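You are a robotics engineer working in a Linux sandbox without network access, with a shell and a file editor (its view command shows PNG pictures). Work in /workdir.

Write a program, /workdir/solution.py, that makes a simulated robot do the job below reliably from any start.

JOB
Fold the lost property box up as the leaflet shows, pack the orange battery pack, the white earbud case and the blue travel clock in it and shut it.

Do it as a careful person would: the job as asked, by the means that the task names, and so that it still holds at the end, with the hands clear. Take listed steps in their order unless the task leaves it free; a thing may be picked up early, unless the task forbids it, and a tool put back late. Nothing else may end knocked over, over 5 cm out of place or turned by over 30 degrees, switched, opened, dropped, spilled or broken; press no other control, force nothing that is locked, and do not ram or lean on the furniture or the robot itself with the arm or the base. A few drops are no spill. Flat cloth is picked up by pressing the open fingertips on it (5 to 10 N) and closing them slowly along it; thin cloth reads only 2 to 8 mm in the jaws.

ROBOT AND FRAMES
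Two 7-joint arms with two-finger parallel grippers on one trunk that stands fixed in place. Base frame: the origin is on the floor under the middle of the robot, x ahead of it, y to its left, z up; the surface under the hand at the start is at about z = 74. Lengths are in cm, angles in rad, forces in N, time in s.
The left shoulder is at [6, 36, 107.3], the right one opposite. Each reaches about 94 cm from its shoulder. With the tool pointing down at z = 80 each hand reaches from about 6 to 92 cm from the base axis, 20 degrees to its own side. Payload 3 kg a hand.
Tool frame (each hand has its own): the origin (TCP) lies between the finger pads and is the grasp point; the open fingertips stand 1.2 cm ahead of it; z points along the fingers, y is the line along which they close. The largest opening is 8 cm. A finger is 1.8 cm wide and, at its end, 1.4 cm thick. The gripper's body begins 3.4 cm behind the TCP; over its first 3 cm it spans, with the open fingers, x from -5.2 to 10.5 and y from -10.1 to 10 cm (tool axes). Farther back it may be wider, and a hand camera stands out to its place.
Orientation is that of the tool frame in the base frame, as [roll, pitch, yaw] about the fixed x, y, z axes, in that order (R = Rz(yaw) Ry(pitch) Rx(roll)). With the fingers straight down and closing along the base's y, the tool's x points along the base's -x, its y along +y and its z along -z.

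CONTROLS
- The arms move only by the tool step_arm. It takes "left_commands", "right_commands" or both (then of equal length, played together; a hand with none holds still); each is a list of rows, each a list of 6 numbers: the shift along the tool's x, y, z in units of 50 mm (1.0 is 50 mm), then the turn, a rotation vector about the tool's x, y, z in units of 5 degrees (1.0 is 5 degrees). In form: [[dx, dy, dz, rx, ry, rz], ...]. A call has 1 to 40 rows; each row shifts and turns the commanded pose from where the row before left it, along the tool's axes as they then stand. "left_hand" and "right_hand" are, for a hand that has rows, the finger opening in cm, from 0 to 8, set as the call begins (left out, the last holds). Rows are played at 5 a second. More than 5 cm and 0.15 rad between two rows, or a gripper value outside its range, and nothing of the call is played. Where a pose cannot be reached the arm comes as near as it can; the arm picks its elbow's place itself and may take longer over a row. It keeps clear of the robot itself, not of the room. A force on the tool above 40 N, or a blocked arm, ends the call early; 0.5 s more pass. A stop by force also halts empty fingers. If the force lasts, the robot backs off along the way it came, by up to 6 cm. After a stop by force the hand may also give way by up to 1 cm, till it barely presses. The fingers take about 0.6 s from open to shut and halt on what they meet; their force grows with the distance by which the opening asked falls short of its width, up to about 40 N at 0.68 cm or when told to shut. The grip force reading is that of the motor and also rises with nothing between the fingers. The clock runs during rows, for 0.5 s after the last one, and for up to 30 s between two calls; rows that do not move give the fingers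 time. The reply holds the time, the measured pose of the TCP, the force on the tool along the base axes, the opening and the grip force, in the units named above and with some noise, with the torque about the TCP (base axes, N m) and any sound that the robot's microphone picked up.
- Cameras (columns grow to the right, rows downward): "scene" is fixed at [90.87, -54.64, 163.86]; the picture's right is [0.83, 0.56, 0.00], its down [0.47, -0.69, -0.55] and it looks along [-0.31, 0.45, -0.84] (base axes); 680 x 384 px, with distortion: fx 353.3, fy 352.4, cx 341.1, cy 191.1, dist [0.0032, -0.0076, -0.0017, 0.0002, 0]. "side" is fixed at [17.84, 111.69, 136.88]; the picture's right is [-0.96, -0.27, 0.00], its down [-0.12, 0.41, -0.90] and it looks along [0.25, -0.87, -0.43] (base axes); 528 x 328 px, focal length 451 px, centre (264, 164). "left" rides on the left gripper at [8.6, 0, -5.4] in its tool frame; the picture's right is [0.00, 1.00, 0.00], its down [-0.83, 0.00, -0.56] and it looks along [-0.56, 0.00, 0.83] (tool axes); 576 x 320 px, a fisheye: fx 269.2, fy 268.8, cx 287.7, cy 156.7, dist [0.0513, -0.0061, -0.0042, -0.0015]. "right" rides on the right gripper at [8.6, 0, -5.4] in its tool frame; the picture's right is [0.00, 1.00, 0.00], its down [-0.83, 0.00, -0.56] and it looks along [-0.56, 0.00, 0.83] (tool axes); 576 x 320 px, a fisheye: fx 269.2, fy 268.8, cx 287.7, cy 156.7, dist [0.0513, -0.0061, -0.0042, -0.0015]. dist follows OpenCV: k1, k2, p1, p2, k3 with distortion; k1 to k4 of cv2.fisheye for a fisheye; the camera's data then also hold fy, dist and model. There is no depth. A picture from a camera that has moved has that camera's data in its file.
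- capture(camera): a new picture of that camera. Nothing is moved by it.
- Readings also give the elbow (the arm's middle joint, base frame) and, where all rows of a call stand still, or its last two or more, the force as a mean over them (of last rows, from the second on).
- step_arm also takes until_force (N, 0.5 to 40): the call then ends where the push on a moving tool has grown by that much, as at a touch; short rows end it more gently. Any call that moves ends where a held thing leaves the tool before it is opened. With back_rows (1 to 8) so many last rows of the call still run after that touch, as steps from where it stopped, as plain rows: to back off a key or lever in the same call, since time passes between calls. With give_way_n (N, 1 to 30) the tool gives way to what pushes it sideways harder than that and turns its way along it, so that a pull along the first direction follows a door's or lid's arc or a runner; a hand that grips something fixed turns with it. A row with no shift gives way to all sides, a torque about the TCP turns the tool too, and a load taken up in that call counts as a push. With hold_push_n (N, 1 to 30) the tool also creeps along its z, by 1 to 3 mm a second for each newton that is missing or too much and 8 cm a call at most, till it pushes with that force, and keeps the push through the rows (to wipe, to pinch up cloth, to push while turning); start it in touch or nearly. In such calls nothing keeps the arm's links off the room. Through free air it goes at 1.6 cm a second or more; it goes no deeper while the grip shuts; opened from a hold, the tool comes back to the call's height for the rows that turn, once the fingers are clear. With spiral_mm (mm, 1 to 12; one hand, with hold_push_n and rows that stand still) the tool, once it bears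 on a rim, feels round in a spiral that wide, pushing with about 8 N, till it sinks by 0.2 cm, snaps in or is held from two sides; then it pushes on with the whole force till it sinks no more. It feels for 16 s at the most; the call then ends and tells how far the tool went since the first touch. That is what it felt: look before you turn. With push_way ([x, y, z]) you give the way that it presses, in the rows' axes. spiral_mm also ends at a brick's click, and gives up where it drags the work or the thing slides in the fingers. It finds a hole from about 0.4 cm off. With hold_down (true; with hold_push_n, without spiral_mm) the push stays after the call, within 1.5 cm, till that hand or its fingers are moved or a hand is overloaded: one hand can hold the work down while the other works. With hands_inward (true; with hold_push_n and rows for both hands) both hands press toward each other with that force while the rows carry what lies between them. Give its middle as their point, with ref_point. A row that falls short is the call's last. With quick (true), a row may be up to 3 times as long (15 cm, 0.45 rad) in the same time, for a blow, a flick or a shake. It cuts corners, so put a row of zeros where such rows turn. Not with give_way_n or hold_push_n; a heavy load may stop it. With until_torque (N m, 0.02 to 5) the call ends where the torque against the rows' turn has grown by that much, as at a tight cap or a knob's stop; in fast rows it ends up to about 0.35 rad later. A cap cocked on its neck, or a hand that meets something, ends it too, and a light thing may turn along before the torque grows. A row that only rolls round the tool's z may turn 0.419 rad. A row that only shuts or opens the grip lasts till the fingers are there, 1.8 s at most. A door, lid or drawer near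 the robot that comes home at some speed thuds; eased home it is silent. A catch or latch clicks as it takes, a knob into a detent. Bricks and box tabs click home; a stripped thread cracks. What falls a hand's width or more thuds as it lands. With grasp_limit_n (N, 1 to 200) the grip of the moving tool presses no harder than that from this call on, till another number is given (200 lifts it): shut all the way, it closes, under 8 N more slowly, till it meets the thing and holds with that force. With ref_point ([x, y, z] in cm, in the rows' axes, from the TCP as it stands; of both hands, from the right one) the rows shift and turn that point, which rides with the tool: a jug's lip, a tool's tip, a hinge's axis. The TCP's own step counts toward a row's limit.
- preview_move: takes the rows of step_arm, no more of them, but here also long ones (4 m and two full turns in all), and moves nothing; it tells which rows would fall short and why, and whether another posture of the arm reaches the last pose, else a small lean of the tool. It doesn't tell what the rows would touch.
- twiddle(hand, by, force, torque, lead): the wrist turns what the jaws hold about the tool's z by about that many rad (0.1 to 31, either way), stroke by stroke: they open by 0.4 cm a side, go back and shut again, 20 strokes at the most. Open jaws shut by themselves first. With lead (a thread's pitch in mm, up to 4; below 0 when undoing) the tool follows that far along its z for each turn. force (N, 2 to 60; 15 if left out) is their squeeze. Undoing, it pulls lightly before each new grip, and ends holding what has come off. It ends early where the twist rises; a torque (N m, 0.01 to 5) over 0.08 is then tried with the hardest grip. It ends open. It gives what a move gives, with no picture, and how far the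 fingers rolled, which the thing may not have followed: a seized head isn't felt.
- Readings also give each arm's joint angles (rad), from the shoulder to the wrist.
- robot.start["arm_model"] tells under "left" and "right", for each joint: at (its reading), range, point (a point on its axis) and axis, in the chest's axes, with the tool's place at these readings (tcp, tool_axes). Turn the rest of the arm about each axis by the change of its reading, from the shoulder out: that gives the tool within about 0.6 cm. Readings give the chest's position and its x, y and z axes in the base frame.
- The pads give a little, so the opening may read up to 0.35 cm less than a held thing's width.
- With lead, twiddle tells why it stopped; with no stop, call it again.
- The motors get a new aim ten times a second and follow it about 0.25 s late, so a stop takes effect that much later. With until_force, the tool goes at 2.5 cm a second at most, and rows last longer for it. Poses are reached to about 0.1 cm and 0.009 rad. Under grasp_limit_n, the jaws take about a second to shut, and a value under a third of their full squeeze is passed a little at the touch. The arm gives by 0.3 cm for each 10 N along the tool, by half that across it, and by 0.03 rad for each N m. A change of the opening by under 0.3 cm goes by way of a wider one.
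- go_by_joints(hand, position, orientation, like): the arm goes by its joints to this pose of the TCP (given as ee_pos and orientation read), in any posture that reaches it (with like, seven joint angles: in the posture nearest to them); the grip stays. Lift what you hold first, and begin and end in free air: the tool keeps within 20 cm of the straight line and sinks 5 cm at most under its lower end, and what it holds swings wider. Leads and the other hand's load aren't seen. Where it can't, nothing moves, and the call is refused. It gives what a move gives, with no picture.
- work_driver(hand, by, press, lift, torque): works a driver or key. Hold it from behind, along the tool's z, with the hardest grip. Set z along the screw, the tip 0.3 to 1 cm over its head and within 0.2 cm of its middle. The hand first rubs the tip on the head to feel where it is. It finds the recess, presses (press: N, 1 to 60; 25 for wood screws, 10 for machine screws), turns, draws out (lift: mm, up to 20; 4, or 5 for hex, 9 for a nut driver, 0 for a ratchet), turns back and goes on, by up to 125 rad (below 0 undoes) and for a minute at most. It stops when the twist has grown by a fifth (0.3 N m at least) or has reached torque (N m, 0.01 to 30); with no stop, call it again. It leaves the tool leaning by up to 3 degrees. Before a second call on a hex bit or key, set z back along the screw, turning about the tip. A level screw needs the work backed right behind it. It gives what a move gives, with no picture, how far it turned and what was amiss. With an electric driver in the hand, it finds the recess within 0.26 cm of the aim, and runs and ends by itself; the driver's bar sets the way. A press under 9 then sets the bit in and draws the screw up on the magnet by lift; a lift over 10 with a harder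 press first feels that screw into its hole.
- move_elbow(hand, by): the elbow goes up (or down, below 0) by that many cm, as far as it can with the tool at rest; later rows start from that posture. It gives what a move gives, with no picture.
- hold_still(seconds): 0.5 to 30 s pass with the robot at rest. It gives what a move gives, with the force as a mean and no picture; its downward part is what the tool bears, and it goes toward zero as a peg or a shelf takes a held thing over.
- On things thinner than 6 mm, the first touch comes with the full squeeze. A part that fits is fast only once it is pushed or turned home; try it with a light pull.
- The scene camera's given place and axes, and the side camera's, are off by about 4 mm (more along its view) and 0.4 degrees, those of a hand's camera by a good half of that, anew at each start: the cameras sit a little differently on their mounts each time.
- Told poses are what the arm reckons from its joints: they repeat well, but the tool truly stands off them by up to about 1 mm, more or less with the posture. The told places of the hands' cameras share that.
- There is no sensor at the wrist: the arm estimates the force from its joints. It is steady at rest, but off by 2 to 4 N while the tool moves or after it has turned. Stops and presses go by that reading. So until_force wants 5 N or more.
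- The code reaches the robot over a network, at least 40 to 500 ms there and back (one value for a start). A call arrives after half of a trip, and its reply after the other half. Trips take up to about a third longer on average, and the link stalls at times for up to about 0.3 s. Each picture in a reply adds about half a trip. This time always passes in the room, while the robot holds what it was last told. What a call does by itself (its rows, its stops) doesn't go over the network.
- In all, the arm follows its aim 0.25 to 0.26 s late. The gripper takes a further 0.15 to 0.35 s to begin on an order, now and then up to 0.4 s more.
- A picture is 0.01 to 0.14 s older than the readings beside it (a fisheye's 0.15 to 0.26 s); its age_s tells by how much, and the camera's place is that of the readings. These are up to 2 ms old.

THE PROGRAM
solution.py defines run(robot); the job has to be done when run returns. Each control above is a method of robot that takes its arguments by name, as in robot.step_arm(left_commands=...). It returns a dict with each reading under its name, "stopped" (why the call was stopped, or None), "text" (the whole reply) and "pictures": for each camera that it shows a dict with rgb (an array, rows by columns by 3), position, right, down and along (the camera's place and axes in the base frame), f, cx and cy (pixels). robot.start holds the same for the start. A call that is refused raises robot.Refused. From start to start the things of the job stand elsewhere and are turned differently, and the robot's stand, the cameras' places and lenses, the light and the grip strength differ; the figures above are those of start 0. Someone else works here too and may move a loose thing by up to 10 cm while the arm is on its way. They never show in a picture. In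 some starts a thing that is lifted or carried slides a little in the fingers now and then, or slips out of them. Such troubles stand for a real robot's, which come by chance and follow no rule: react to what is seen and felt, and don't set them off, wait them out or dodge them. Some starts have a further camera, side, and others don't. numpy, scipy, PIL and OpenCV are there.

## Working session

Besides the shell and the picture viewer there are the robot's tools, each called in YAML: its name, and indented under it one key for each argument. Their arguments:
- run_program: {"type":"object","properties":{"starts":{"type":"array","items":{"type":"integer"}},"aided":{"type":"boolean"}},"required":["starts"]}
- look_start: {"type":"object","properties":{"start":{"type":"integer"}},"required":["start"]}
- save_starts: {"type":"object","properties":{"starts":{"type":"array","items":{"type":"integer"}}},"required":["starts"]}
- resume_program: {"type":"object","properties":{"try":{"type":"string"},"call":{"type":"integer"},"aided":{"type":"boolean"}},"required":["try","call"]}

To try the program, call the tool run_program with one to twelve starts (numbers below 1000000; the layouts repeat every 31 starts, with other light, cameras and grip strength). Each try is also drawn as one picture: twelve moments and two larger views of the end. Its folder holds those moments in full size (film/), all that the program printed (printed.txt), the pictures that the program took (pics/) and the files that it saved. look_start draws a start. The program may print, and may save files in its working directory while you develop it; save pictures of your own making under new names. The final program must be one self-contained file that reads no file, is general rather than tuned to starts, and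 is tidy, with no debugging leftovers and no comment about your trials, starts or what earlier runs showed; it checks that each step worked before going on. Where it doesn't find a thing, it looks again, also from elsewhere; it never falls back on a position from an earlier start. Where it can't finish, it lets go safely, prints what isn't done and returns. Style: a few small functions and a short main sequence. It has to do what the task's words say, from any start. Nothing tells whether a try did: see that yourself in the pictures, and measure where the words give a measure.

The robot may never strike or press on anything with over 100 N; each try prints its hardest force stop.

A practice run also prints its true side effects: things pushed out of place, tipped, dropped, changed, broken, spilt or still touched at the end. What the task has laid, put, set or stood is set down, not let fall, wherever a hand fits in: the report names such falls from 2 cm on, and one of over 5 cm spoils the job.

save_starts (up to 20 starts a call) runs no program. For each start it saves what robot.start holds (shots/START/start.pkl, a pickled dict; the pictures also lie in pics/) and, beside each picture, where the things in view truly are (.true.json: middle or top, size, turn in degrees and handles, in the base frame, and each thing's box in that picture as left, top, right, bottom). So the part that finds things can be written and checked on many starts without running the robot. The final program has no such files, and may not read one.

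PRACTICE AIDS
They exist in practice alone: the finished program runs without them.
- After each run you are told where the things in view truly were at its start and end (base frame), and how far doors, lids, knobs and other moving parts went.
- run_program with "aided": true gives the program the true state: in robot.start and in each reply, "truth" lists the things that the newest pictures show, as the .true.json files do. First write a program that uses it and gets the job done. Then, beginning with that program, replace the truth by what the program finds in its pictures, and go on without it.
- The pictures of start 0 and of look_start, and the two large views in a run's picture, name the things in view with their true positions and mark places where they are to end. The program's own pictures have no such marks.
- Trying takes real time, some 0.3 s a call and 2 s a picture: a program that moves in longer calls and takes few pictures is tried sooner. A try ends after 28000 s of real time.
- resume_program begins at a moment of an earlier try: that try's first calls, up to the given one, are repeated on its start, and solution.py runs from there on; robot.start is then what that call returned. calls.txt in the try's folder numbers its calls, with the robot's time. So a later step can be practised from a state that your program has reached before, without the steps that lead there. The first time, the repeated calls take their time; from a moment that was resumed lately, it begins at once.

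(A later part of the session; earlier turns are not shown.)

run_program:
  starts: [234,179,182,183,198]
  aided: false

```text
start 234: the program ran to its end; ended at 1184 s after 487 calls; force stops 0; side effects: none; picture: runs/072_start234/film.png
truly, at the start (base frame, cm): lost property box middle [55.0, 22.2, 74.1], turned 178.0 degrees; orange battery pack middle [56.8, -19.7, 75.0], turned -45.0 degrees; lost property box inside top [55.0, 22.1, 74.2], turned 178.0 degrees; white earbud case middle [45.7, -11.0, 75.3], turned -26.0 degrees; blue travel clock middle [62.6, 52.6, 74.9], turned -34.0 degrees; lost property box right front ear middle [43.1, 33.7, 74.1], turned to -0.0 degrees (shut 90.0, open 0.0); lost property box inner wall middle [55.5, 38.9, 74.1], turned to -0.0 degrees (shut 90.0, open 0.0); lost property box wall top middle [55.4, 36.1, 74.1], turned to -0.0 degrees (shut 90.0, open 0.0); lost property box front wall middle [55.3, 33.3, 74.1], turned to -0.0 degrees (shut 90.0, open 0.0); lost property box lid flap middle [54.0, -9.8, 74.1], turned to -0.0 degrees (shut 90.0, open 0.0); lost property box right lid wing middle [43.0, 0.4, 74.1], turned to 0.0 degrees (shut 90.0, open 0.0); lost property box lid middle [54.3, 0.5, 74.1], turned to 0.0 degrees (shut 90.0, open 0.0); lost property box right side middle [42.8, 22.6, 74.1], turned to 0.0 degrees (shut 90.0, open 0.0); lost property box left lid wing middle [65.6, -0.3, 74.1], turned to 0.0 degrees (shut 90.0, open 0.0); lost property box left front ear middle [67.5, 33.0, 74.1], turned to -0.0 degrees (shut 90.0, open 0.0); lost property box back wall middle [54.6, 11.2, 74.1], turned to -0.0 degrees (shut 90.0, open 0.0)
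truly, at the end (base frame, cm): lost property box middle [53.5, 16.8, 74.1], turned -179.0 degrees; orange battery pack middle [53.7, 12.0, 75.2], turned 1.0 degrees; lost property box inside top [53.5, 16.7, 74.2], turned -179.0 degrees; white earbud case middle [58.1, 18.8, 75.3], turned 1.0 degrees; blue travel clock middle [49.0, 18.6, 75.1], turned 1.0 degrees; lost property box wall top middle [53.4, 25.1, 79.3], turned to 86.7 degrees (shut 90.0, open 0.0); lost property box back wall middle [53.6, 8.3, 76.7], turned to 87.7 degrees (shut 90.0, open 0.0); lost property box front wall middle [53.4, 25.3, 76.7], turned to 89.5 degrees (shut 90.0, open 0.0); lost property box lid flap middle [53.5, 24.4, 77.1], turned to 87.4 degrees (shut 90.0, open 0.0); lost property box inner wall middle [53.4, 24.8, 76.8], turned to 92.5 degrees (shut 90.0, open 0.0); lost property box left front ear middle [60.1, 25.1, 76.7], turned to 89.6 degrees (shut 90.0, open 0.0); lost property box left back ear middle [60.4, 8.7, 76.7], turned to 89.5 degrees (shut 90.0, open 0.0); lost property box right front ear middle [46.8, 25.0, 76.7], turned to 89.6 degrees (shut 90.0, open 0.0); lost property box right back ear middle [46.8, 8.5, 76.7], turned to 89.5 degrees (shut 90.0, open 0.0); lost property box lid middle [53.5, 16.3, 79.3], turned to 92.4 degrees (shut 90.0, open 0.0); lost property box left lid wing middle [62.6, 16.7, 77.2], turned to 94.4 degrees (shut 90.0, open 0.0)
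truly, parts that move: lost property box right front ear turns from 90 (shut) to 0 (open) degrees: -0 at the start, -52.1 to 142.3 on the way, 89.6 at the end; lost property box inner wall turns from 90 (shut) to 0 (open) degrees: -0 at the start, -0 to 105.4 on the way, 92.5 at the end; lost property box wall top turns from 90 (shut) to 0 (open) degrees: -0 at the start, -0 to 99.6 on the way, 86.7 at the end; lost property box front wall turns from 90 (shut) to 0 (open) degrees: -0 at the start, -0.7 to 90.6 on the way, 89.5 at the end; lost property box lid flap turns from 90 (shut) to 0 (open) degrees: -0 at the start, -0.1 to 119.9 on the way, 87.4 at the end; lost property box right lid wing turns from 90 (shut) to 0 (open) degrees: 0 at the start, 0 to 158.3 on the way, 92.9 at the end; lost property box lid turns from 90 (shut) to 0 (open) degrees: 0 at the start, -2.4 to 92.4 on the way, 92.4 at the end; lost property box right side turns from 90 (shut) to 0 (open) degrees: 0 at the start, 0 to 156.8 on the way, 89.9 at the end
The box is folded, packed and shut.

start 179: the program ran to its end; ended at 1173 s after 498 calls; force stops 0; side effects: none; picture: runs/072_start179/film.png
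truly, at the start (base frame, cm): lost property box middle [62.5, 24.1, 74.1], turned -167.0 degrees; orange battery pack middle [48.7, -30.5, 75.0], turned 27.0 degrees; lost property box inside top [62.5, 24.0, 74.2], turned -167.0 degrees; white earbud case middle [68.6, -21.3, 75.1], turned -138.0 degrees; blue travel clock middle [61.5, 52.4, 74.9], turned 64.0 degrees; lost property box right front ear middle [48.1, 32.3, 74.1], turned to -0.0 degrees (shut 90.0, open 0.0); lost property box wall top middle [59.4, 37.7, 74.1], turned to -0.0 degrees (shut 90.0, open 0.0); lost property box front wall middle [60.0, 34.9, 74.1], turned to -0.0 degrees (shut 90.0, open 0.0); lost property box inner wall middle [58.8, 40.4, 74.1], turned to -0.0 degrees (shut 90.0, open 0.0); lost property box right side middle [50.6, 21.4, 74.1], turned to 0.0 degrees (shut 90.0, open 0.0); lost property box right lid wing middle [56.3, 0.0, 74.1], turned to 0.0 degrees (shut 90.0, open 0.0); lost property box left front ear middle [71.9, 37.7, 74.1], turned to -0.0 degrees (shut 90.0, open 0.0); lost property box lid flap middle [69.6, -7.1, 74.1], turned to 0.0 degrees (shut 90.0, open 0.0); lost property box lid middle [67.3, 2.9, 74.1], turned to 0.0 degrees (shut 90.0, open 0.0); lost property box left side middle [74.4, 26.8, 74.1], turned to 0.0 degrees (shut 90.0, open 0.0); lost property box right back ear middle [53.0, 10.7, 74.1], turned to 0.0 degrees (shut 90.0, open 0.0)
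truly, at the end (base frame, cm): lost property box middle [54.1, 16.4, 74.1], turned -178.0 degrees; orange battery pack middle [54.5, 11.4, 75.2], turned 3.0 degrees; lost property box inside top [54.1, 16.3, 74.2], turned -178.0 degrees; white earbud case middle [58.7, 18.3, 75.3], turned -180.0 degrees; blue travel clock middle [49.4, 18.1, 75.1], turned 93.0 degrees; lost property box wall top middle [53.7, 24.7, 79.3], turned to 86.2 degrees (shut 90.0, open 0.0); lost property box back wall middle [54.4, 7.8, 76.7], turned to 87.7 degrees (shut 90.0, open 0.0); lost property box front wall middle [53.7, 24.9, 76.7], turned to 89.5 degrees (shut 90.0, open 0.0); lost property box lid flap middle [53.8, 24.0, 77.0], turned to 87.3 degrees (shut 90.0, open 0.0); lost property box inner wall middle [53.8, 24.4, 76.8], turned to 93.0 degrees (shut 90.0, open 0.0); lost property box left front ear middle [60.4, 24.9, 76.7], turned to 89.6 degrees (shut 90.0, open 0.0); lost property box right front ear middle [47.1, 24.4, 76.7], turned to 89.6 degrees (shut 90.0, open 0.0); lost property box lid middle [54.1, 15.8, 79.3], turned to 92.6 degrees (shut 90.0, open 0.0); lost property box left lid wing middle [63.2, 16.6, 77.2], turned to 93.8 degrees (shut 90.0, open 0.0); lost property box left side middle [63.7, 16.8, 76.7], turned to 89.9 degrees (shut 90.0, open 0.0); lost property box right lid wing middle [44.9, 15.9, 77.2], turned to 93.1 degrees (shut 90.0, open 0.0)
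truly, parts that move: lost property box right front ear turns from 90 (shut) to 0 (open) degrees: -0 at the start, -51.2 to 141.7 on the way, 89.6 at the end; lost property box wall top turns from 90 (shut) to 0 (open) degrees: -0 at the start, -0 to 99.5 on the way, 86.2 at the end; lost property box front wall turns from 90 (shut) to 0 (open) degrees: -0 at the start, -0.7 to 90.6 on the way, 89.5 at the end; lost property box inner wall turns from 90 (shut) to 0 (open) degrees: -0 at the start, -0 to 103 on the way, 93 at the end; lost property box right side turns from 90 (shut) to 0 (open) degrees: 0 at the start, 0 to 156.2 on the way, 90 at the end; lost property box right lid wing turns from 90 (shut) to 0 (open) degrees: 0 at the start, 0 to 158.7 on the way, 93.1 at the end; lost property box left front ear turns from 90 (shut) to 0 (open) degrees: -0 at the start, -46.8 to 139.7 on the way, 89.6 at the end; lost property box lid flap turns from 90 (shut) to 0 (open) degrees: 0 at the start, 0 to 120 on the way, 87.3 at the end
The box is folded, packed and shut.

start 182: the program ran to its end; ended at 1158 s after 524 calls; force stops 0; side effects: none; picture: runs/072_start182/film.png
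truly, at the start (base frame, cm): lost property box middle [72.6, 24.0, 74.1], turned 151.0 degrees; orange battery pack middle [62.0, -20.0, 75.0], turned -73.0 degrees; lost property box inside top [72.5, 23.9, 74.2], turned 151.0 degrees; white earbud case middle [81.7, -19.9, 75.1], turned -133.0 degrees; blue travel clock middle [75.4, 55.6, 74.9], turned 52.0 degrees; lost property box right side middle [61.9, 30.0, 74.1], turned to 0.0 degrees (shut 90.0, open 0.0); lost property box right back ear middle [56.6, 20.3, 74.1], turned to 0.0 degrees (shut 90.0, open 0.0); lost property box right front ear middle [67.3, 39.7, 74.1], turned to -0.0 degrees (shut 90.0, open 0.0); lost property box lid flap middle [57.1, -4.0, 74.1], turned to 0.0 degrees (shut 90.0, open 0.0); lost property box left lid wing middle [71.8, -0.8, 74.1], turned to 0.0 degrees (shut 90.0, open 0.0); lost property box lid middle [62.1, 5.0, 74.1], turned to 0.0 degrees (shut 90.0, open 0.0); lost property box right lid wing middle [52.0, 10.1, 74.1], turned to 0.0 degrees (shut 90.0, open 0.0); lost property box back wall middle [67.2, 14.4, 74.1], turned to -0.0 degrees (shut 90.0, open 0.0); lost property box front wall middle [77.9, 33.7, 74.1], turned to -0.0 degrees (shut 90.0, open 0.0); lost property box wall top middle [79.3, 36.2, 74.1], turned to -0.0 degrees (shut 90.0, open 0.0); lost property box left back ear middle [77.9, 8.5, 74.1], turned to 0.0 degrees (shut 90.0, open 0.0)
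truly, at the end (base frame, cm): lost property box middle [63.9, 16.9, 74.1], turned -178.0 degrees; orange battery pack middle [64.2, 12.1, 75.2], turned 3.0 degrees; lost property box inside top [63.9, 16.8, 74.2], turned -178.0 degrees; white earbud case middle [68.2, 18.9, 75.3], turned -177.0 degrees; blue travel clock middle [59.3, 18.6, 75.1], turned 92.0 degrees; lost property box wall top middle [63.6, 25.2, 79.3], turned to 86.1 degrees (shut 90.0, open 0.0); lost property box front wall middle [63.6, 25.4, 76.7], turned to 89.5 degrees (shut 90.0, open 0.0); lost property box back wall middle [64.2, 8.4, 76.7], turned to 87.7 degrees (shut 90.0, open 0.0); lost property box lid flap middle [63.6, 24.6, 77.0], turned to 87.4 degrees (shut 90.0, open 0.0); lost property box inner wall middle [63.6, 24.9, 76.8], turned to 93.1 degrees (shut 90.0, open 0.0); lost property box left front ear middle [70.3, 25.4, 76.7], turned to 89.6 degrees (shut 90.0, open 0.0); lost property box left back ear middle [71.0, 8.9, 76.7], turned to 89.5 degrees (shut 90.0, open 0.0); lost property box right front ear middle [56.9, 24.9, 76.7], turned to 89.6 degrees (shut 90.0, open 0.0); lost property box right back ear middle [57.4, 8.5, 76.7], turned to 89.5 degrees (shut 90.0, open 0.0); lost property box lid middle [63.9, 16.4, 79.3], turned to 92.5 degrees (shut 90.0, open 0.0); lost property box left lid wing middle [73.0, 17.1, 77.2], turned to 93.9 degrees (shut 90.0, open 0.0)
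truly, parts that move: lost property box right side turns from 90 (shut) to 0 (open) degrees: 0 at the start, 0 to 154.9 on the way, 90 at the end; lost property box right back ear turns from 90 (shut) to 0 (open) degrees: 0 at the start, -48.7 to 159.6 on the way, 89.5 at the end; lost property box right front ear turns from 90 (shut) to 0 (open) degrees: -0 at the start, -45.6 to 140.8 on the way, 89.6 at the end; lost property box lid flap turns from 90 (shut) to 0 (open) degrees: 0 at the start, -0.3 to 119.2 on the way, 87.4 at the end; lost property box left lid wing turns from 90 (shut) to 0 (open) degrees: 0 at the start, -0.1 to 161 on the way, 93.9 at the end; lost property box lid turns from 90 (shut) to 0 (open) degrees: 0 at the start, -0.9 to 92.5 on the way, 92.5 at the end; lost property box right lid wing turns from 90 (shut) to 0 (open) degrees: 0 at the start, 0 to 155.1 on the way, 91 at the end; lost property box back wall turns from 90 (shut) to 0 (open) degrees: -0 at the start, -0.2 to 90.5 on the way, 87.7 at the end
moving the orange battery pack aside: stopped in row 2 (right hand): the held thing left the tool; the commanded pose is now the measured one
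pack the blue travel clock: stopped in row 7 (left hand): the held thing left the tool; the commanded pose is now the measured one
The box is folded, packed and shut.

start 183: the program ran to its end; ended at 1009 s after 477 calls; force stops 0; side effects: none; picture: runs/072_start183/film.png
truly, at the start (base frame, cm): lost property box middle [56.4, 10.4, 74.1], turned -177.0 degrees; orange battery pack middle [55.9, -35.9, 75.0], turned 110.0 degrees; lost property box inside top [56.4, 10.3, 74.2], turned -177.0 degrees; white earbud case middle [77.9, -36.2, 75.1], turned -127.0 degrees; blue travel clock middle [55.9, 40.4, 74.9], turned -80.0 degrees; lost property box front wall middle [55.8, 21.4, 74.1], turned to -0.0 degrees (shut 90.0, open 0.0); lost property box lid flap middle [57.9, -21.7, 74.1], turned to 0.0 degrees (shut 90.0, open 0.0); lost property box wall top middle [55.7, 24.3, 74.1], turned to -0.0 degrees (shut 90.0, open 0.0); lost property box inner wall middle [55.6, 27.1, 74.1], turned to -0.0 degrees (shut 90.0, open 0.0); lost property box right front ear middle [43.7, 20.9, 74.1], turned to -0.0 degrees (shut 90.0, open 0.0); lost property box right side middle [44.2, 9.8, 74.1], turned to 0.0 degrees (shut 90.0, open 0.0); lost property box left front ear middle [68.0, 22.1, 74.1], turned to -0.0 degrees (shut 90.0, open 0.0); lost property box left side middle [68.6, 10.9, 74.1], turned to 0.0 degrees (shut 90.0, open 0.0); lost property box lid middle [57.4, -11.4, 74.1], turned to 0.0 degrees (shut 90.0, open 0.0); lost property box back wall middle [56.9, -0.7, 74.1], turned to -0.0 degrees (shut 90.0, open 0.0); lost property box right back ear middle [44.7, -1.2, 74.1], turned to 0.0 degrees (shut 90.0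, open 0.0)
truly, at the end (base frame, cm): lost property box middle [54.2, 16.9, 74.1], turned -177.0 degrees; orange battery pack middle [54.5, 11.8, 75.2], turned -177.0 degrees; lost property box inside top [54.2, 16.7, 74.2], turned -177.0 degrees; white earbud case middle [58.7, 18.8, 75.3], turned -177.0 degrees; blue travel clock middle [49.6, 18.4, 75.1], turned -88.0 degrees; lost property box wall top middle [53.8, 25.1, 79.3], turned to 85.7 degrees (shut 90.0, open 0.0); lost property box front wall middle [53.8, 25.3, 76.7], turned to 89.5 degrees (shut 90.0, open 0.0); lost property box back wall middle [54.6, 8.3, 76.7], turned to 87.7 degrees (shut 90.0, open 0.0); lost property box lid flap middle [53.9, 24.5, 76.9], turned to 87.1 degrees (shut 90.0, open 0.0); lost property box inner wall middle [53.9, 24.8, 76.8], turned to 93.5 degrees (shut 90.0, open 0.0); lost property box left front ear middle [60.5, 25.4, 76.7], turned to 89.6 degrees (shut 90.0, open 0.0); lost property box left back ear middle [61.4, 8.9, 76.7], turned to 89.5 degrees (shut 90.0, open 0.0); lost property box right front ear middle [47.2, 24.8, 76.7], turned to 89.6 degrees (shut 90.0, open 0.0); lost property box right back ear middle [47.8, 8.3, 76.7], turned to 89.5 degrees (shut 90.0, open 0.0); lost property box lid middle [54.3, 16.3, 79.2], turned to 92.8 degrees (shut 90.0, open 0.0); lost property box left lid wing middle [63.3, 17.1, 77.2], turned to 94.1 degrees (shut 90.0, open 0.0)
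truly, parts that move: lost property box front wall turns from 90 (shut) to 0 (open) degrees: -0 at the start, -0 to 90.6 on the way, 89.5 at the end; lost property box lid flap turns from 90 (shut) to 0 (open) degrees: 0 at the start, -0.2 to 119.2 on the way, 87.1 at the end; lost property box wall top turns from 90 (shut) to 0 (open) degrees: -0 at the start, -0 to 99.6 on the way, 85.7 at the end; lost property box inner wall turns from 90 (shut) to 0 (open) degrees: -0 at the start, -0 to 107.5 on the way, 93.5 at the end; lost property box right front ear turns from 90 (shut) to 0 (open) degrees: -0 at the start, -53.7 to 140.3 on the way, 89.6 at the end; lost property box right side turns from 90 (shut) to 0 (open) degrees: 0 at the start, 0 to 157.5 on the way, 89.7 at the end; lost property box left front ear turns from 90 (shut) to 0 (open) degrees: -0 at the start, -43.6 to 140.6 on the way, 89.6 at the end; lost property box left side turns from 90 (shut) to 0 (open) degrees: 0 at the start, -0.1 to 153.7 on the way, 90.1 at the end
The box is folded, packed and shut.

start 198: the program ran to its end; ended at 1180 s after 504 calls; force stops 0; side effects: none; picture: runs/072_start198/film.png
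truly, at the start (base frame, cm): lost property box middle [60.2, 5.1, 74.1], turned 10.0 degrees; orange battery pack middle [58.3, -29.6, 75.0], turned -75.0 degrees; lost property box inside top [60.2, 5.2, 74.2], turned 10.0 degrees; white earbud case middle [80.3, -44.8, 75.1], turned -130.0 degrees; blue travel clock middle [66.7, 45.9, 74.9], turned -138.0 degrees; lost property box lid middle [56.5, 26.5, 74.1], turned to 0.0 degrees (shut 90.0, open 0.0); lost property box lid flap middle [54.8, 36.7, 74.1], turned to 0.0 degrees (shut 90.0, open 0.0); lost property box left lid wing middle [45.3, 25.0, 74.1], turned to 0.0 degrees (shut 90.0, open 0.0); lost property box back wall middle [58.3, 16.0, 74.1], turned to -0.0 degrees (shut 90.0, open 0.0); lost property box right lid wing middle [67.6, 28.8, 74.1], turned to 0.0 degrees (shut 90.0, open 0.0); lost property box left front ear middle [50.1, -8.0, 74.1], turned to -0.0 degrees (shut 90.0, open 0.0); lost property box inner wall middle [63.0, -11.4, 74.1], turned to -0.0 degrees (shut 90.0, open 0.0); lost property box wall top middle [62.5, -8.7, 74.1], turned to -0.0 degrees (shut 90.0, open 0.0); lost property box left back ear middle [46.3, 13.9, 74.1], turned to 0.0 degrees (shut 90.0, open 0.0); lost property box right back ear middle [70.3, 17.9, 74.1], turned to 0.0 degrees (shut 90.0, open 0.0); lost property box front wall middle [62.0, -5.9, 74.1], turned to -0.0 degrees (shut 90.0, open 0.0)
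truly, at the end (base frame, cm): lost property box middle [58.9, -17.1, 74.1], turned 0.0 degrees; orange battery pack middle [59.2, -12.1, 75.2], turned 0.0 degrees; lost property box inside top [58.9, -17.0, 74.2], turned 0.0 degrees; white earbud case middle [63.4, -18.7, 75.3], turned -180.0 degrees; blue travel clock middle [54.3, -18.9, 75.1], turned -92.0 degrees; lost property box wall top middle [59.0, -25.3, 79.3], turned to 85.6 degrees (shut 90.0, open 0.0); lost property box lid flap middle [58.9, -24.7, 77.2], turned to 87.7 degrees (shut 90.0, open 0.0); lost property box front wall middle [59.0, -25.6, 76.7], turned to 89.5 degrees (shut 90.0, open 0.0); lost property box back wall middle [58.9, -8.5, 76.7], turned to 87.7 degrees (shut 90.0, open 0.0); lost property box inner wall middle [58.9, -25.0, 76.8], turned to 93.6 degrees (shut 90.0, open 0.0); lost property box right front ear middle [65.6, -25.3, 76.7], turned to 89.6 degrees (shut 90.0, open 0.0); lost property box right back ear middle [65.7, -8.8, 76.7], turned to 89.5 degrees (shut 90.0, open 0.0); lost property box left front ear middle [52.3, -25.3, 76.7], turned to 89.6 degrees (shut 90.0, open 0.0); lost property box left back ear middle [52.1, -8.8, 76.7], turned to 89.5 degrees (shut 90.0, open 0.0); lost property box lid middle [58.9, -16.5, 79.3], turned to 92.1 degrees (shut 90.0, open 0.0); lost property box right lid wing middle [68.1, -16.9, 77.3], turned to 92.6 degrees (shut 90.0, open 0.0)
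truly, parts that move: lost property box lid turns from 90 (shut) to 0 (open) degrees: 0 at the start, -0.6 to 92.1 on the way, 92.1 at the end; lost property box lid flap turns from 90 (shut) to 0 (open) degrees: 0 at the start, -0.5 to 119.7 on the way, 87.7 at the end; lost property box left lid wing turns from 90 (shut) to 0 (open) degrees: 0 at the start, 0 to 157.6 on the way, 92.1 at the end; lost property box back wall turns from 90 (shut) to 0 (open) degrees: -0 at the start, -1.6 to 90.5 on the way, 87.7 at the end; lost property box right lid wing turns from 90 (shut) to 0 (open) degrees: 0 at the start, -0.1 to 158.9 on the way, 92.6 at the end; lost property box left front ear turns from 90 (shut) to 0 (open) degrees: -0 at the start, -54.7 to 144.9 on the way, 89.6 at the end; lost property box inner wall turns from 90 (shut) to 0 (open) degrees: -0 at the start, -0 to 104 on the way, 93.6 at the end; lost property box wall top turns from 90 (shut) to 0 (open) degrees: -0 at the start, -0 to 99.9 on the way, 85.6 at the end
raise the back wall: the wall has slipped in the fingers
The box is folded, packed and shut.
```

View /workdir/runs/072_start182/film.png

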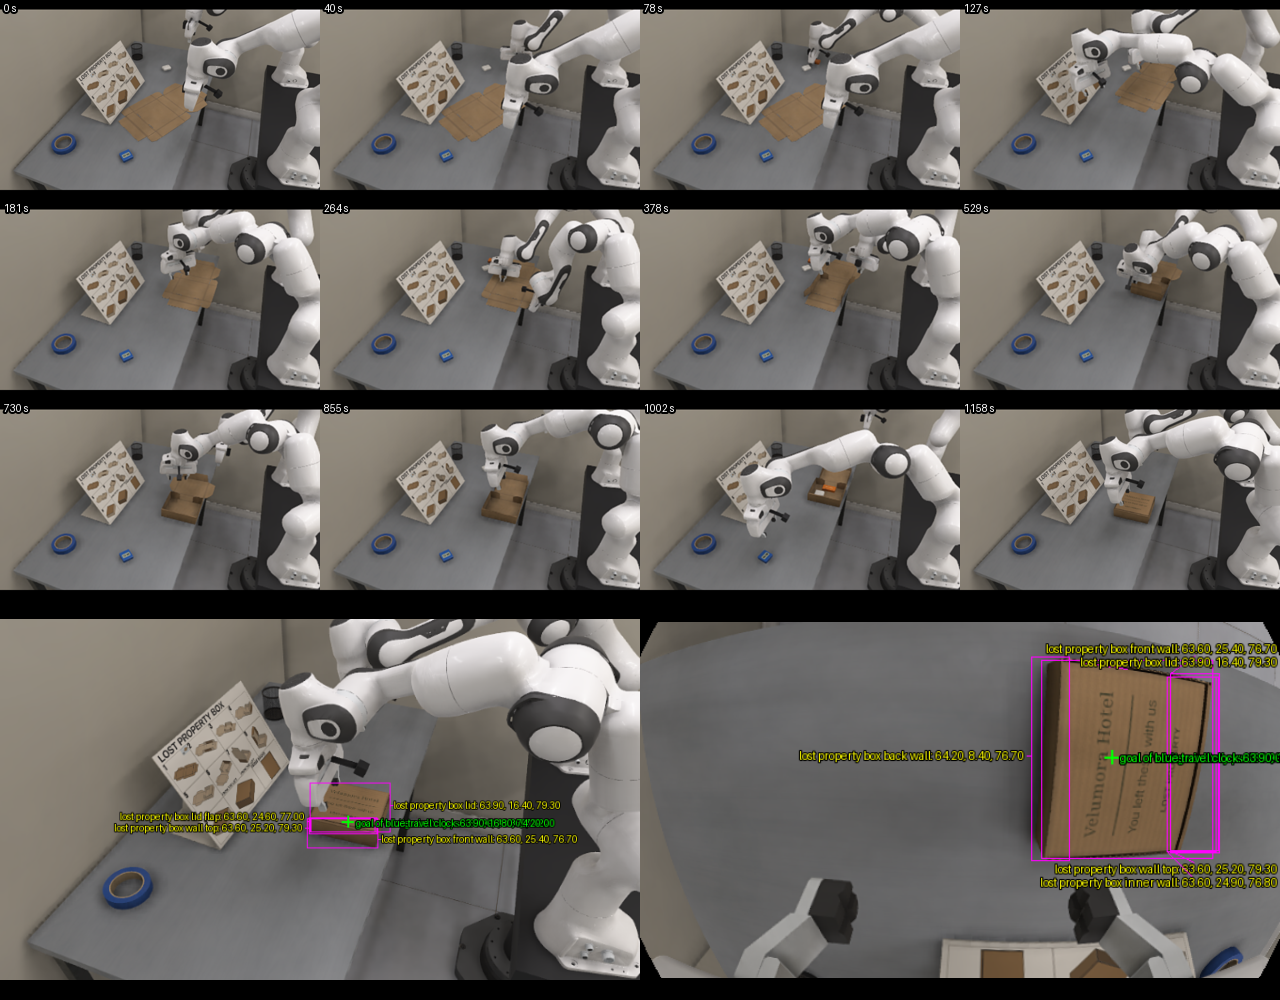

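View /workdir/runs/072_start198/film.png

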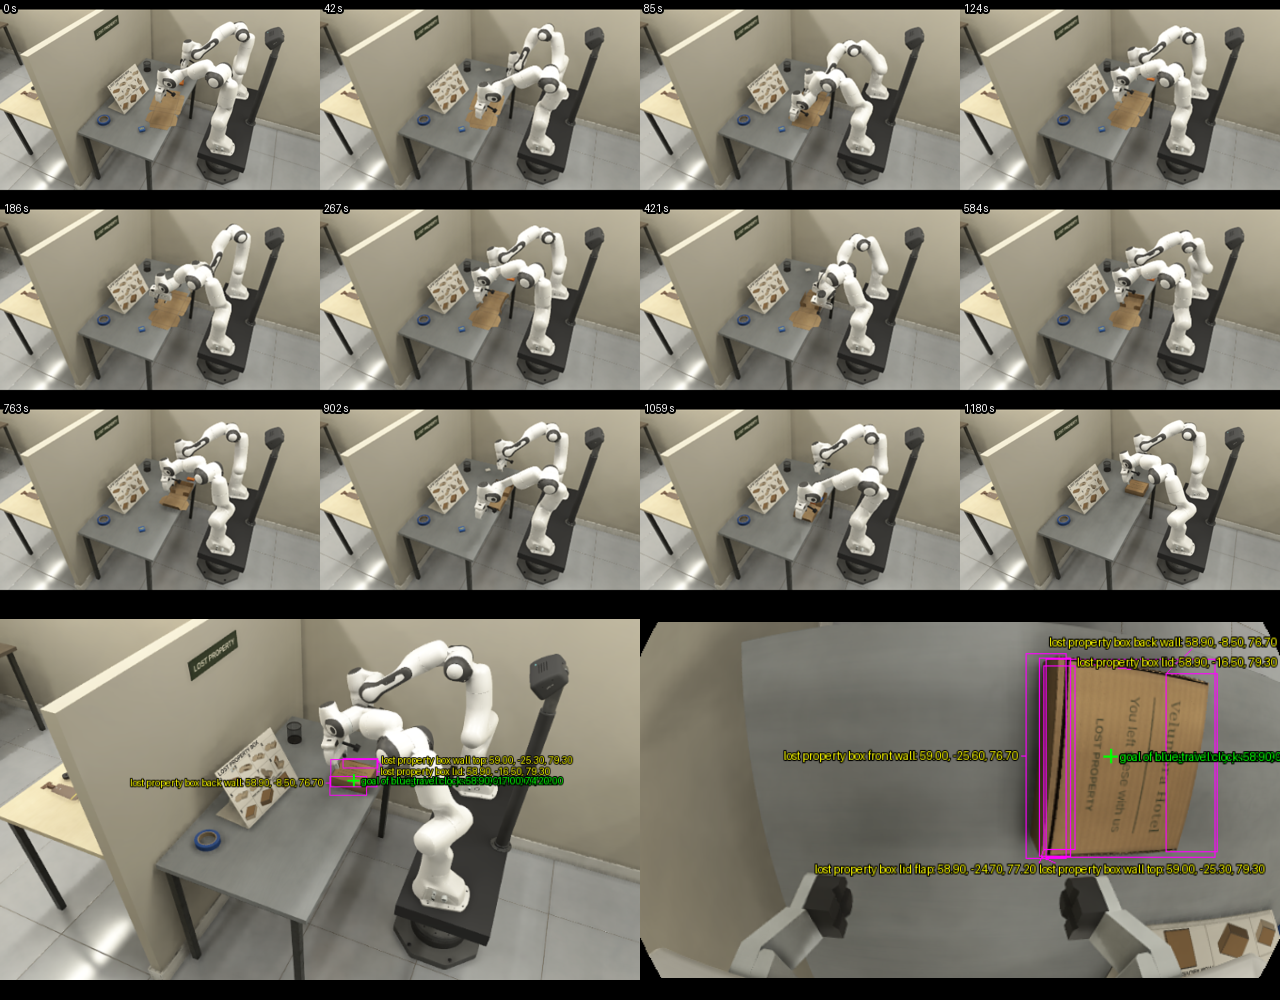

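```bash
cd /workdir && ls runs/072_start198 && grep -n "until_force" runs/072_start198/calls.txt | head -30; head -5 runs/072_start198/calls.txt; cat runs/072_start198/printed.txt
```

```text
calls.txt
film
film.png
pics
printed.txt
solution.py
1 1.4 s step_arm
2 4.0 s step_arm
3 5.3 s hold_still
4 5.6 s capture
5 7.1 s hold_still
raise the back wall: the wall has slipped in the fingers
The box is folded, packed and shut.
```

run_program:
  starts: [184,185,236,240,186]
  aided: false

```text
start 184: the program ran to its end; ended at 1151 s after 497 calls; force stops 0; side effects: none; picture: runs/073_start184/film.png
truly, at the start (base frame, cm): lost property box middle [65.0, -7.6, 74.1], turned -171.0 degrees; orange battery pack middle [71.6, -39.6, 75.2], turned 43.0 degrees; lost property box inside top [65.0, -7.7, 74.2], turned -171.0 degrees; white earbud case middle [81.1, -52.2, 75.1], turned 26.0 degrees; blue travel clock middle [53.2, 16.0, 74.9], turned -35.0 degrees; lost property box right lid wing middle [57.5, -31.3, 74.1], turned to 0.0 degrees (shut 90.0, open 0.0); lost property box inner wall middle [62.3, 8.9, 74.1], turned to -0.0 degrees (shut 90.0, open 0.0); lost property box wall top middle [62.7, 6.1, 74.1], turned to -0.0 degrees (shut 90.0, open 0.0); lost property box right back ear middle [54.8, -20.5, 74.1], turned to 0.0 degrees (shut 90.0, open 0.0); lost property box front wall middle [63.2, 3.3, 74.1], turned to -0.0 degrees (shut 90.0, open 0.0); lost property box left front ear middle [75.2, 5.4, 74.1], turned to -0.0 degrees (shut 90.0, open 0.0); lost property box lid middle [68.6, -29.1, 74.1], turned to -0.0 degrees (shut 90.0, open 0.0); lost property box back wall middle [66.8, -18.5, 74.1], turned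 to -0.0 degrees (shut 90.0, open 0.0); lost property box lid flap middle [70.2, -39.3, 74.1], turned to -0.0 degrees (shut 90.0, open 0.0); lost property box right front ear middle [51.2, 1.4, 74.1], turned to -0.0 degrees (shut 90.0, open 0.0); box leaflet middle [92.3, 0.4, 87.3], turned -82.0 degrees
truly, at the end (base frame, cm): lost property box middle [53.7, 16.9, 74.1], turned -178.0 degrees; orange battery pack middle [54.2, 12.1, 75.2], turned 2.0 degrees; lost property box inside top [53.7, 16.8, 74.2], turned -178.0 degrees; white earbud case middle [58.4, 19.0, 75.3], turned 1.0 degrees; blue travel clock middle [49.1, 18.9, 75.1], turned 2.0 degrees; lost property box wall top middle [53.4, 25.2, 79.3], turned to 86.2 degrees (shut 90.0, open 0.0); lost property box back wall middle [54.1, 8.4, 76.7], turned to 87.7 degrees (shut 90.0, open 0.0); lost property box front wall middle [53.4, 25.4, 76.7], turned to 89.5 degrees (shut 90.0, open 0.0); lost property box lid flap middle [53.4, 24.5, 77.1], turned to 87.5 degrees (shut 90.0, open 0.0); lost property box inner wall middle [53.4, 24.9, 76.8], turned to 93.0 degrees (shut 90.0, open 0.0); lost property box left back ear middle [60.9, 8.9, 76.7], turned to 89.5 degrees (shut 90.0, open 0.0); lost property box left front ear middle [60.1, 25.4, 76.7], turned to 89.6 degrees (shut 90.0, open 0.0); lost property box right front ear middle [46.8, 24.9, 76.7], turned to 89.6 degrees (shut 90.0, open 0.0); lost property box right back ear middle [47.2, 8.4, 76.7], turned to 89.5 degrees (shut 90.0, open 0.0); lost property box lid middle [53.8, 16.4, 79.3], turned to 92.3 degrees (shut 90.0, open 0.0); lost property box left lid wing middle [62.8, 17.1, 77.2], turned to 93.8 degrees (shut 90.0, open 0.0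)
truly, parts that move: lost property box right lid wing turns from 90 (shut) to 0 (open) degrees: 0 at the start, 0 to 157.1 on the way, 92.2 at the end; lost property box inner wall turns from 90 (shut) to 0 (open) degrees: -0 at the start, -0 to 105.2 on the way, 93 at the end; lost property box wall top turns from 90 (shut) to 0 (open) degrees: -0 at the start, -0 to 99.6 on the way, 86.2 at the end; lost property box right back ear turns from 90 (shut) to 0 (open) degrees: 0 at the start, -60.6 to 156.4 on the way, 89.5 at the end; lost property box front wall turns from 90 (shut) to 0 (open) degrees: -0 at the start, -0 to 90.6 on the way, 89.5 at the end; lost property box left front ear turns from 90 (shut) to 0 (open) degrees: -0 at the start, -52.4 to 141.2 on the way, 89.6 at the end; lost property box lid turns from 90 (shut) to 0 (open) degrees: -0 at the start, -0.8 to 92.3 on the way, 92.3 at the end; lost property box back wall turns from 90 (shut) to 0 (open) degrees: -0 at the start, -0.6 to 90.5 on the way, 87.7 at the end
The box is folded, packed and shut.

start 185: the program ran to its end; ended at 1059 s after 510 calls; force stops 0; side effects: none; picture: runs/073_start185/film.png
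truly, at the start (base frame, cm): lost property box middle [58.0, 13.3, 74.1], turned 171.0 degrees; orange battery pack middle [54.4, -28.5, 75.0], turned 59.0 degrees; lost property box inside top [57.9, 13.1, 74.2], turned 171.0 degrees; white earbud case middle [68.5, -31.8, 75.1], turned 0.0 degrees; blue travel clock middle [68.8, 48.6, 74.9], turned -54.0 degrees; lost property box inner wall middle [60.6, 29.7, 74.1], turned to -0.0 degrees (shut 90.0, open 0.0); lost property box wall top middle [60.2, 27.0, 74.1], turned to -0.0 degrees (shut 90.0, open 0.0); lost property box front wall middle [59.7, 24.2, 74.1], turned to -0.0 degrees (shut 90.0, open 0.0); lost property box right front ear middle [47.7, 26.2, 74.1], turned to -0.0 degrees (shut 90.0, open 0.0); lost property box left front ear middle [71.8, 22.3, 74.1], turned to -0.0 degrees (shut 90.0, open 0.0); lost property box lid flap middle [52.8, -18.4, 74.1], turned to 0.0 degrees (shut 90.0, open 0.0); lost property box left lid wing middle [65.6, -10.4, 74.1], turned to 0.0 degrees (shut 90.0, open 0.0); lost property box right side middle [45.9, 15.2, 74.1], turned to -0.0 degrees (shut 90.0, open 0.0); lost property box lid middle [54.5, -8.2, 74.1], turned to 0.0 degrees (shut 90.0, open 0.0); lost property box left side middle [70.0, 11.3, 74.1], turned to 0.0 degrees (shut 90.0, open 0.0); lost property box left back ear middle [68.2, 0.5, 74.1], turned to 0.0 degrees (shut 90.0, open 0.0)
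truly, at the end (base frame, cm): lost property box middle [58.6, 16.9, 74.1], turned -180.0 degrees; orange battery pack middle [58.8, 11.9, 75.2], turned 1.0 degrees; lost property box inside top [58.6, 16.7, 74.2], turned -180.0 degrees; white earbud case middle [63.1, 18.6, 75.3], turned 1.0 degrees; blue travel clock middle [53.9, 18.5, 75.1], turned -90.0 degrees; lost property box wall top middle [58.5, 25.1, 79.3], turned to 86.1 degrees (shut 90.0, open 0.0); lost property box lid flap middle [58.5, 24.5, 77.1], turned to 87.5 degrees (shut 90.0, open 0.0); lost property box front wall middle [58.5, 25.3, 76.7], turned to 89.5 degrees (shut 90.0, open 0.0); lost property box back wall middle [58.6, 8.3, 76.7], turned to 87.7 degrees (shut 90.0, open 0.0); lost property box inner wall middle [58.5, 24.8, 76.8], turned to 93.0 degrees (shut 90.0, open 0.0); lost property box left front ear middle [65.2, 25.2, 76.7], turned to 89.6 degrees (shut 90.0, open 0.0); lost property box left back ear middle [65.5, 8.7, 76.7], turned to 89.5 degrees (shut 90.0, open 0.0); lost property box right front ear middle [51.8, 25.0, 76.7], turned to 89.6 degrees (shut 90.0, open 0.0); lost property box right back ear middle [51.8, 8.6, 76.7], turned to 89.5 degrees (shut 90.0, open 0.0); lost property box lid middle [58.6, 16.3, 79.3], turned to 92.3 degrees (shut 90.0, open 0.0); lost property box left lid wing middle [67.7, 16.7, 77.2], turned to 94.0 degrees (shut 90.0, open 0.0)
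truly, parts that move: lost property box inner wall turns from 90 (shut) to 0 (open) degrees: -0 at the start, -0 to 104.5 on the way, 93 at the end; lost property box wall top turns from 90 (shut) to 0 (open) degrees: -0 at the start, -0.1 to 101.5 on the way, 86.1 at the end; lost property box front wall turns from 90 (shut) to 0 (open) degrees: -0 at the start, -0.9 to 90.6 on the way, 89.5 at the end; lost property box right front ear turns from 90 (shut) to 0 (open) degrees: -0 at the start, -49.2 to 142.6 on the way, 89.6 at the end; lost property box left front ear turns from 90 (shut) to 0 (open) degrees: -0 at the start, -36.5 to 143.5 on the way, 89.6 at the end; lost property box lid flap turns from 90 (shut) to 0 (open) degrees: 0 at the start, -0.7 to 120.6 on the way, 87.5 at the end; lost property box left lid wing turns from 90 (shut) to 0 (open) degrees: 0 at the start, -0.1 to 160.7 on the way, 94 at the end; lost property box right side turns from 90 (shut) to 0 (open) degrees: -0 at the start, -0 to 155.9 on the way, 89.2 at the end
pack the blue travel clock: the blue travel clock is not gripped where it was seen
The box is folded, packed and shut.

start 236: the program ran to its end; ended at 1380 s after 553 calls; force stops 2, the hardest at 42 N; side effects: none; picture: runs/073_start236/film.png
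truly, at the start (base frame, cm): lost property box middle [56.9, 26.9, 74.1], turned 157.0 degrees; orange battery pack middle [62.6, -27.1, 75.0], turned 130.0 degrees; lost property box inside top [56.9, 26.8, 74.2], turned 157.0 degrees; white earbud case middle [46.5, -20.5, 75.1], turned 141.0 degrees; blue travel clock middle [49.2, 51.2, 74.9], turned 51.0 degrees; lost property box lid flap middle [44.6, -2.7, 74.1], turned to 0.0 degrees (shut 90.0, open 0.0); lost property box right side middle [45.6, 31.6, 74.1], turned to 0.0 degrees (shut 90.0, open 0.0); lost property box right back ear middle [41.4, 21.4, 74.1], turned to 0.0 degrees (shut 90.0, open 0.0); lost property box lid middle [48.5, 6.8, 74.1], turned to 0.0 degrees (shut 90.0, open 0.0); lost property box left lid wing middle [58.8, 2.1, 74.1], turned to 0.0 degrees (shut 90.0, open 0.0); lost property box back wall middle [52.6, 16.7, 74.1], turned to -0.0 degrees (shut 90.0, open 0.0); lost property box right front ear middle [50.0, 41.9, 74.1], turned to -0.0 degrees (shut 90.0, open 0.0); lost property box right lid wing middle [37.9, 10.8, 74.1], turned to 0.0 degrees (shut 90.0, open 0.0); lost property box front wall middle [61.2, 37.1, 74.1], turned to -0.0 degrees (shut 90.0, open 0.0); lost property box wall top middle [62.3, 39.7, 74.1], turned to -0.0 degrees (shut 90.0, open 0.0); lost property box left side middle [68.2, 22.2, 74.1], turned to 0.0 degrees (shut 90.0, open 0.0)
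truly, at the end (base frame, cm): lost property box middle [54.2, 16.8, 74.1], turned -179.0 degrees; orange battery pack middle [54.4, 12.2, 75.2], turned -179.0 degrees; lost property box inside top [54.2, 16.7, 74.2], turned -179.0 degrees; white earbud case middle [58.8, 19.0, 75.3], turned -178.0 degrees; blue travel clock middle [49.6, 18.8, 75.1], turned 91.0 degrees; lost property box wall top middle [54.0, 25.1, 79.3], turned to 84.4 degrees (shut 90.0, open 0.0); lost property box back wall middle [54.4, 8.3, 76.7], turned to 87.7 degrees (shut 90.0, open 0.0); lost property box front wall middle [54.0, 25.3, 76.7], turned to 89.5 degrees (shut 90.0, open 0.0); lost property box lid flap middle [54.0, 24.4, 77.1], turned to 87.5 degrees (shut 90.0, open 0.0); lost property box inner wall middle [54.0, 24.8, 76.8], turned to 94.8 degrees (shut 90.0, open 0.0); lost property box left back ear middle [61.2, 8.7, 76.7], turned to 89.5 degrees (shut 90.0, open 0.0); lost property box left front ear middle [60.7, 25.2, 76.7], turned to 89.6 degrees (shut 90.0, open 0.0); lost property box right back ear middle [47.6, 8.4, 76.7], turned to 89.5 degrees (shut 90.0, open 0.0); lost property box right front ear middle [47.3, 24.9, 76.7], turned to 89.6 degrees (shut 90.0, open 0.0); lost property box lid middle [54.2, 16.3, 79.3], turned to 92.4 degrees (shut 90.0, open 0.0); lost property box left lid wing middle [63.3, 16.8, 77.2], turned to 94.9 degrees (shut 90.0, open 0.0)
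truly, parts that move: lost property box lid flap turns from 90 (shut) to 0 (open) degrees: 0 at the start, -1.9 to 119.1 on the way, 87.5 at the end; lost property box right side turns from 90 (shut) to 0 (open) degrees: 0 at the start, 0 to 155.6 on the way, 90.1 at the end; lost property box right back ear turns from 90 (shut) to 0 (open) degrees: 0 at the start, -51.6 to 157.9 on the way, 89.5 at the end; lost property box lid turns from 90 (shut) to 0 (open) degrees: 0 at the start, -1 to 92.4 on the way, 92.4 at the end; lost property box left lid wing turns from 90 (shut) to 0 (open) degrees: 0 at the start, -0.1 to 161.7 on the way, 94.9 at the end; lost property box back wall turns from 90 (shut) to 0 (open) degrees: -0 at the start, -0.4 to 90.5 on the way, 87.7 at the end; lost property box right front ear turns from 90 (shut) to 0 (open) degrees: -0 at the start, -47.8 to 142.7 on the way, 89.6 at the end; lost property box right lid wing turns from 90 (shut) to 0 (open) degrees: 0 at the start, 0 to 157.3 on the way, 92.6 at the end
moving the white earbud case aside: the white earbud case is not gripped where it was seen
slide the blank to the edge: stopped in row 17 (left hand): the force on the tool passed its limit at 40 N (the readings are from after the stop); the commanded pose is now the measured one
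pressing the tabs home: stopped in row 32 (left hand): the force on the tool passed its limit at 42 N (the readings are from after the stop); the commanded pose is now the measured one
The box is folded, packed and shut.

start 240: the program ran to its end; ended at 1054 s after 494 calls; force stops 0; side effects: none; picture: runs/073_start240/film.png
truly, at the start (base frame, cm): lost property box middle [66.0, 11.9, 74.1], turned 175.0 degrees; orange battery pack middle [66.5, -32.1, 75.0], turned -96.0 degrees; lost property box inside top [65.9, 11.8, 74.2], turned 175.0 degrees; white earbud case middle [61.7, -44.6, 75.1], turned 113.0 degrees; blue travel clock middle [74.6, 37.9, 74.9], turned -145.0 degrees; lost property box right lid wing middle [52.9, -9.3, 74.1], turned to 0.0 degrees (shut 90.0, open 0.0); lost property box wall top middle [67.1, 25.8, 74.1], turned to -0.0 degrees (shut 90.0, open 0.0); lost property box front wall middle [66.8, 22.9, 74.1], turned to -0.0 degrees (shut 90.0, open 0.0); lost property box inner wall middle [67.3, 28.5, 74.1], turned to -0.0 degrees (shut 90.0, open 0.0); lost property box lid flap middle [63.4, -20.1, 74.1], turned to 0.0 degrees (shut 90.0, open 0.0); lost property box right front ear middle [54.7, 24.0, 74.1], turned to -0.0 degrees (shut 90.0, open 0.0); lost property box lid middle [64.2, -9.8, 74.1], turned to 0.0 degrees (shut 90.0, open 0.0); lost property box right side middle [53.8, 12.9, 74.1], turned to 0.0 degrees (shut 90.0, open 0.0); lost property box left front ear middle [79.0, 22.0, 74.1], turned to -0.0 degrees (shut 90.0, open 0.0); lost property box right back ear middle [52.9, 1.9, 74.1], turned to 0.0 degrees (shut 90.0, open 0.0); lost property box back wall middle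 [65.1, 0.9, 74.1], turned to -0.0 degrees (shut 90.0, open 0.0)
truly, at the end (base frame, cm): lost property box middle [64.1, 17.1, 74.1], turned -179.0 degrees; orange battery pack middle [64.1, 12.0, 75.2], turned -179.0 degrees; lost property box inside top [64.1, 16.9, 74.2], turned -179.0 degrees; white earbud case middle [68.8, 18.8, 75.3], turned -178.0 degrees; blue travel clock middle [59.4, 18.8, 75.1], turned -179.0 degrees; lost property box wall top middle [64.0, 25.3, 79.3], turned to 86.5 degrees (shut 90.0, open 0.0); lost property box lid flap middle [64.0, 24.7, 77.2], turned to 87.7 degrees (shut 90.0, open 0.0); lost property box back wall middle [64.2, 8.5, 76.7], turned to 87.7 degrees (shut 90.0, open 0.0); lost property box front wall middle [64.0, 25.5, 76.7], turned to 89.5 degrees (shut 90.0, open 0.0); lost property box inner wall middle [64.0, 25.0, 76.8], turned to 92.7 degrees (shut 90.0, open 0.0); lost property box left front ear middle [70.7, 25.4, 76.7], turned to 89.6 degrees (shut 90.0, open 0.0); lost property box left back ear middle [71.0, 8.9, 76.7], turned to 89.5 degrees (shut 90.0, open 0.0); lost property box right front ear middle [57.3, 25.2, 76.7], turned to 89.6 degrees (shut 90.0, open 0.0); lost property box right back ear middle [57.4, 8.7, 76.7], turned to 89.5 degrees (shut 90.0, open 0.0); lost property box lid middle [64.1, 16.5, 79.3], turned to 92.1 degrees (shut 90.0, open 0.0); lost property box left lid wing middle [73.2, 17.0, 77.3], turned to 94.9 degrees (shut 90.0, open 0.0)
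truly, parts that move: lost property box right lid wing turns from 90 (shut) to 0 (open) degrees: 0 at the start, 0 to 157.2 on the way, 92 at the end; lost property box wall top turns from 90 (shut) to 0 (open) degrees: -0 at the start, -0 to 100 on the way, 86.5 at the end; lost property box front wall turns from 90 (shut) to 0 (open) degrees: -0 at the start, -0 to 90.6 on the way, 89.5 at the end; lost property box inner wall turns from 90 (shut) to 0 (open) degrees: -0 at the start, -0 to 105.8 on the way, 92.7 at the end; lost property box lid flap turns from 90 (shut) to 0 (open) degrees: 0 at the start, 0 to 122.3 on the way, 87.7 at the end; lost property box right front ear turns from 90 (shut) to 0 (open) degrees: -0 at the start, -50.6 to 140.5 on the way, 89.6 at the end; lost property box lid turns from 90 (shut) to 0 (open) degrees: 0 at the start, -1 to 92.1 on the way, 92.1 at the end; lost property box right side turns from 90 (shut) to 0 (open) degrees: 0 at the start, 0 to 157 on the way, 89.9 at the end
pack the blue travel clock: the blue travel clock is not gripped where it was seen
The box is folded, packed and shut.

start 186: the program ran to its end; ended at 1066 s after 497 calls; force stops 0; side effects: none; picture: runs/073_start186/film.png
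truly, at the start (base frame, cm): lost property box middle [49.7, 7.9, 74.1], turned -168.0 degrees; orange battery pack middle [46.3, -35.9, 75.0], turned 118.0 degrees; lost property box inside top [49.7, 7.7, 74.2], turned -168.0 degrees; white earbud case middle [62.0, -49.9, 75.1], turned -145.0 degrees; blue travel clock middle [64.1, 34.8, 74.9], turned 67.0 degrees; lost property box lid flap middle [56.4, -23.5, 74.1], turned to 0.0 degrees (shut 90.0, open 0.0); lost property box front wall middle [47.4, 18.7, 74.1], turned to -0.0 degrees (shut 90.0, open 0.0); lost property box wall top middle [46.8, 21.5, 74.1], turned to -0.0 degrees (shut 90.0, open 0.0); lost property box inner wall middle [46.2, 24.2, 74.1], turned to -0.0 degrees (shut 90.0, open 0.0); lost property box left front ear middle [59.3, 21.3, 74.1], turned to -0.0 degrees (shut 90.0, open 0.0); lost property box left side middle [61.6, 10.4, 74.1], turned to 0.0 degrees (shut 90.0, open 0.0); lost property box lid middle [54.3, -13.4, 74.1], turned to 0.0 degrees (shut 90.0, open 0.0); lost property box right front ear middle [35.5, 16.2, 74.1], turned to -0.0 degrees (shut 90.0, open 0.0); lost property box left lid wing middle [65.4, -11.4, 74.1], turned to 0.0 degrees (shut 90.0, open 0.0); lost property box right side middle [37.8, 5.3, 74.1], turned to 0.0 degrees (shut 90.0, open 0.0); lost property box right lid wing middle [43.3, -16.2, 74.1], turned to 0.0 degrees (shut 90.0, open 0.0)
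truly, at the end (base frame, cm): lost property box middle [49.1, 17.0, 74.1], turned -179.0 degrees; orange battery pack middle [49.2, 12.4, 75.2], turned -179.0 degrees; lost property box inside top [49.1, 16.8, 74.2], turned -179.0 degrees; white earbud case middle [53.7, 19.1, 75.3], turned -180.0 degrees; blue travel clock middle [44.5, 19.1, 75.1], turned 91.0 degrees; lost property box wall top middle [48.9, 25.2, 79.3], turned to 85.7 degrees (shut 90.0, open 0.0); lost property box front wall middle [48.9, 25.4, 76.7], turned to 89.5 degrees (shut 90.0, open 0.0); lost property box back wall middle [49.3, 8.4, 76.7], turned to 87.7 degrees (shut 90.0, open 0.0); lost property box lid flap middle [49.0, 24.6, 77.1], turned to 87.4 degrees (shut 90.0, open 0.0); lost property box inner wall middle [48.9, 24.9, 76.8], turned to 93.5 degrees (shut 90.0, open 0.0); lost property box left front ear middle [55.6, 25.3, 76.7], turned to 89.6 degrees (shut 90.0, open 0.0); lost property box left back ear middle [56.1, 8.9, 76.7], turned to 89.5 degrees (shut 90.0, open 0.0); lost property box right front ear middle [42.2, 25.1, 76.7], turned to 89.6 degrees (shut 90.0, open 0.0); lost property box right back ear middle [42.4, 8.6, 76.7], turned to 89.5 degrees (shut 90.0, open 0.0); lost property box lid middle [49.1, 16.4, 79.3], turned to 92.4 degrees (shut 90.0, open 0.0); lost property box left lid wing middle [58.2, 17.0, 77.2], turned to 94.2 degrees (shut 90.0, open 0.0)
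truly, parts that move: lost property box lid flap turns from 90 (shut) to 0 (open) degrees: 0 at the start, -1.1 to 121.8 on the way, 87.4 at the end; lost property box front wall turns from 90 (shut) to 0 (open) degrees: -0 at the start, -0 to 90.6 on the way, 89.5 at the end; lost property box wall top turns from 90 (shut) to 0 (open) degrees: -0 at the start, -0 to 98.9 on the way, 85.7 at the end; lost property box inner wall turns from 90 (shut) to 0 (open) degrees: -0 at the start, -0 to 107.3 on the way, 93.5 at the end; lost property box left front ear turns from 90 (shut) to 0 (open) degrees: -0 at the start, -50.8 to 142.3 on the way, 89.6 at the end; lost property box left side turns from 90 (shut) to 0 (open) degrees: 0 at the start, -0.1 to 155.5 on the way, 89.5 at the end; lost property box lid turns from 90 (shut) to 0 (open) degrees: 0 at the start, -0.7 to 92.4 on the way, 92.4 at the end; lost property box right front ear turns from 90 (shut) to 0 (open) degrees: -0 at the start, -52.1 to 141.3 on the way, 89.6 at the end
looking for the box: go_by_joints was refused: it found no way there; nothing moved
The box is folded, packed and shut.
```

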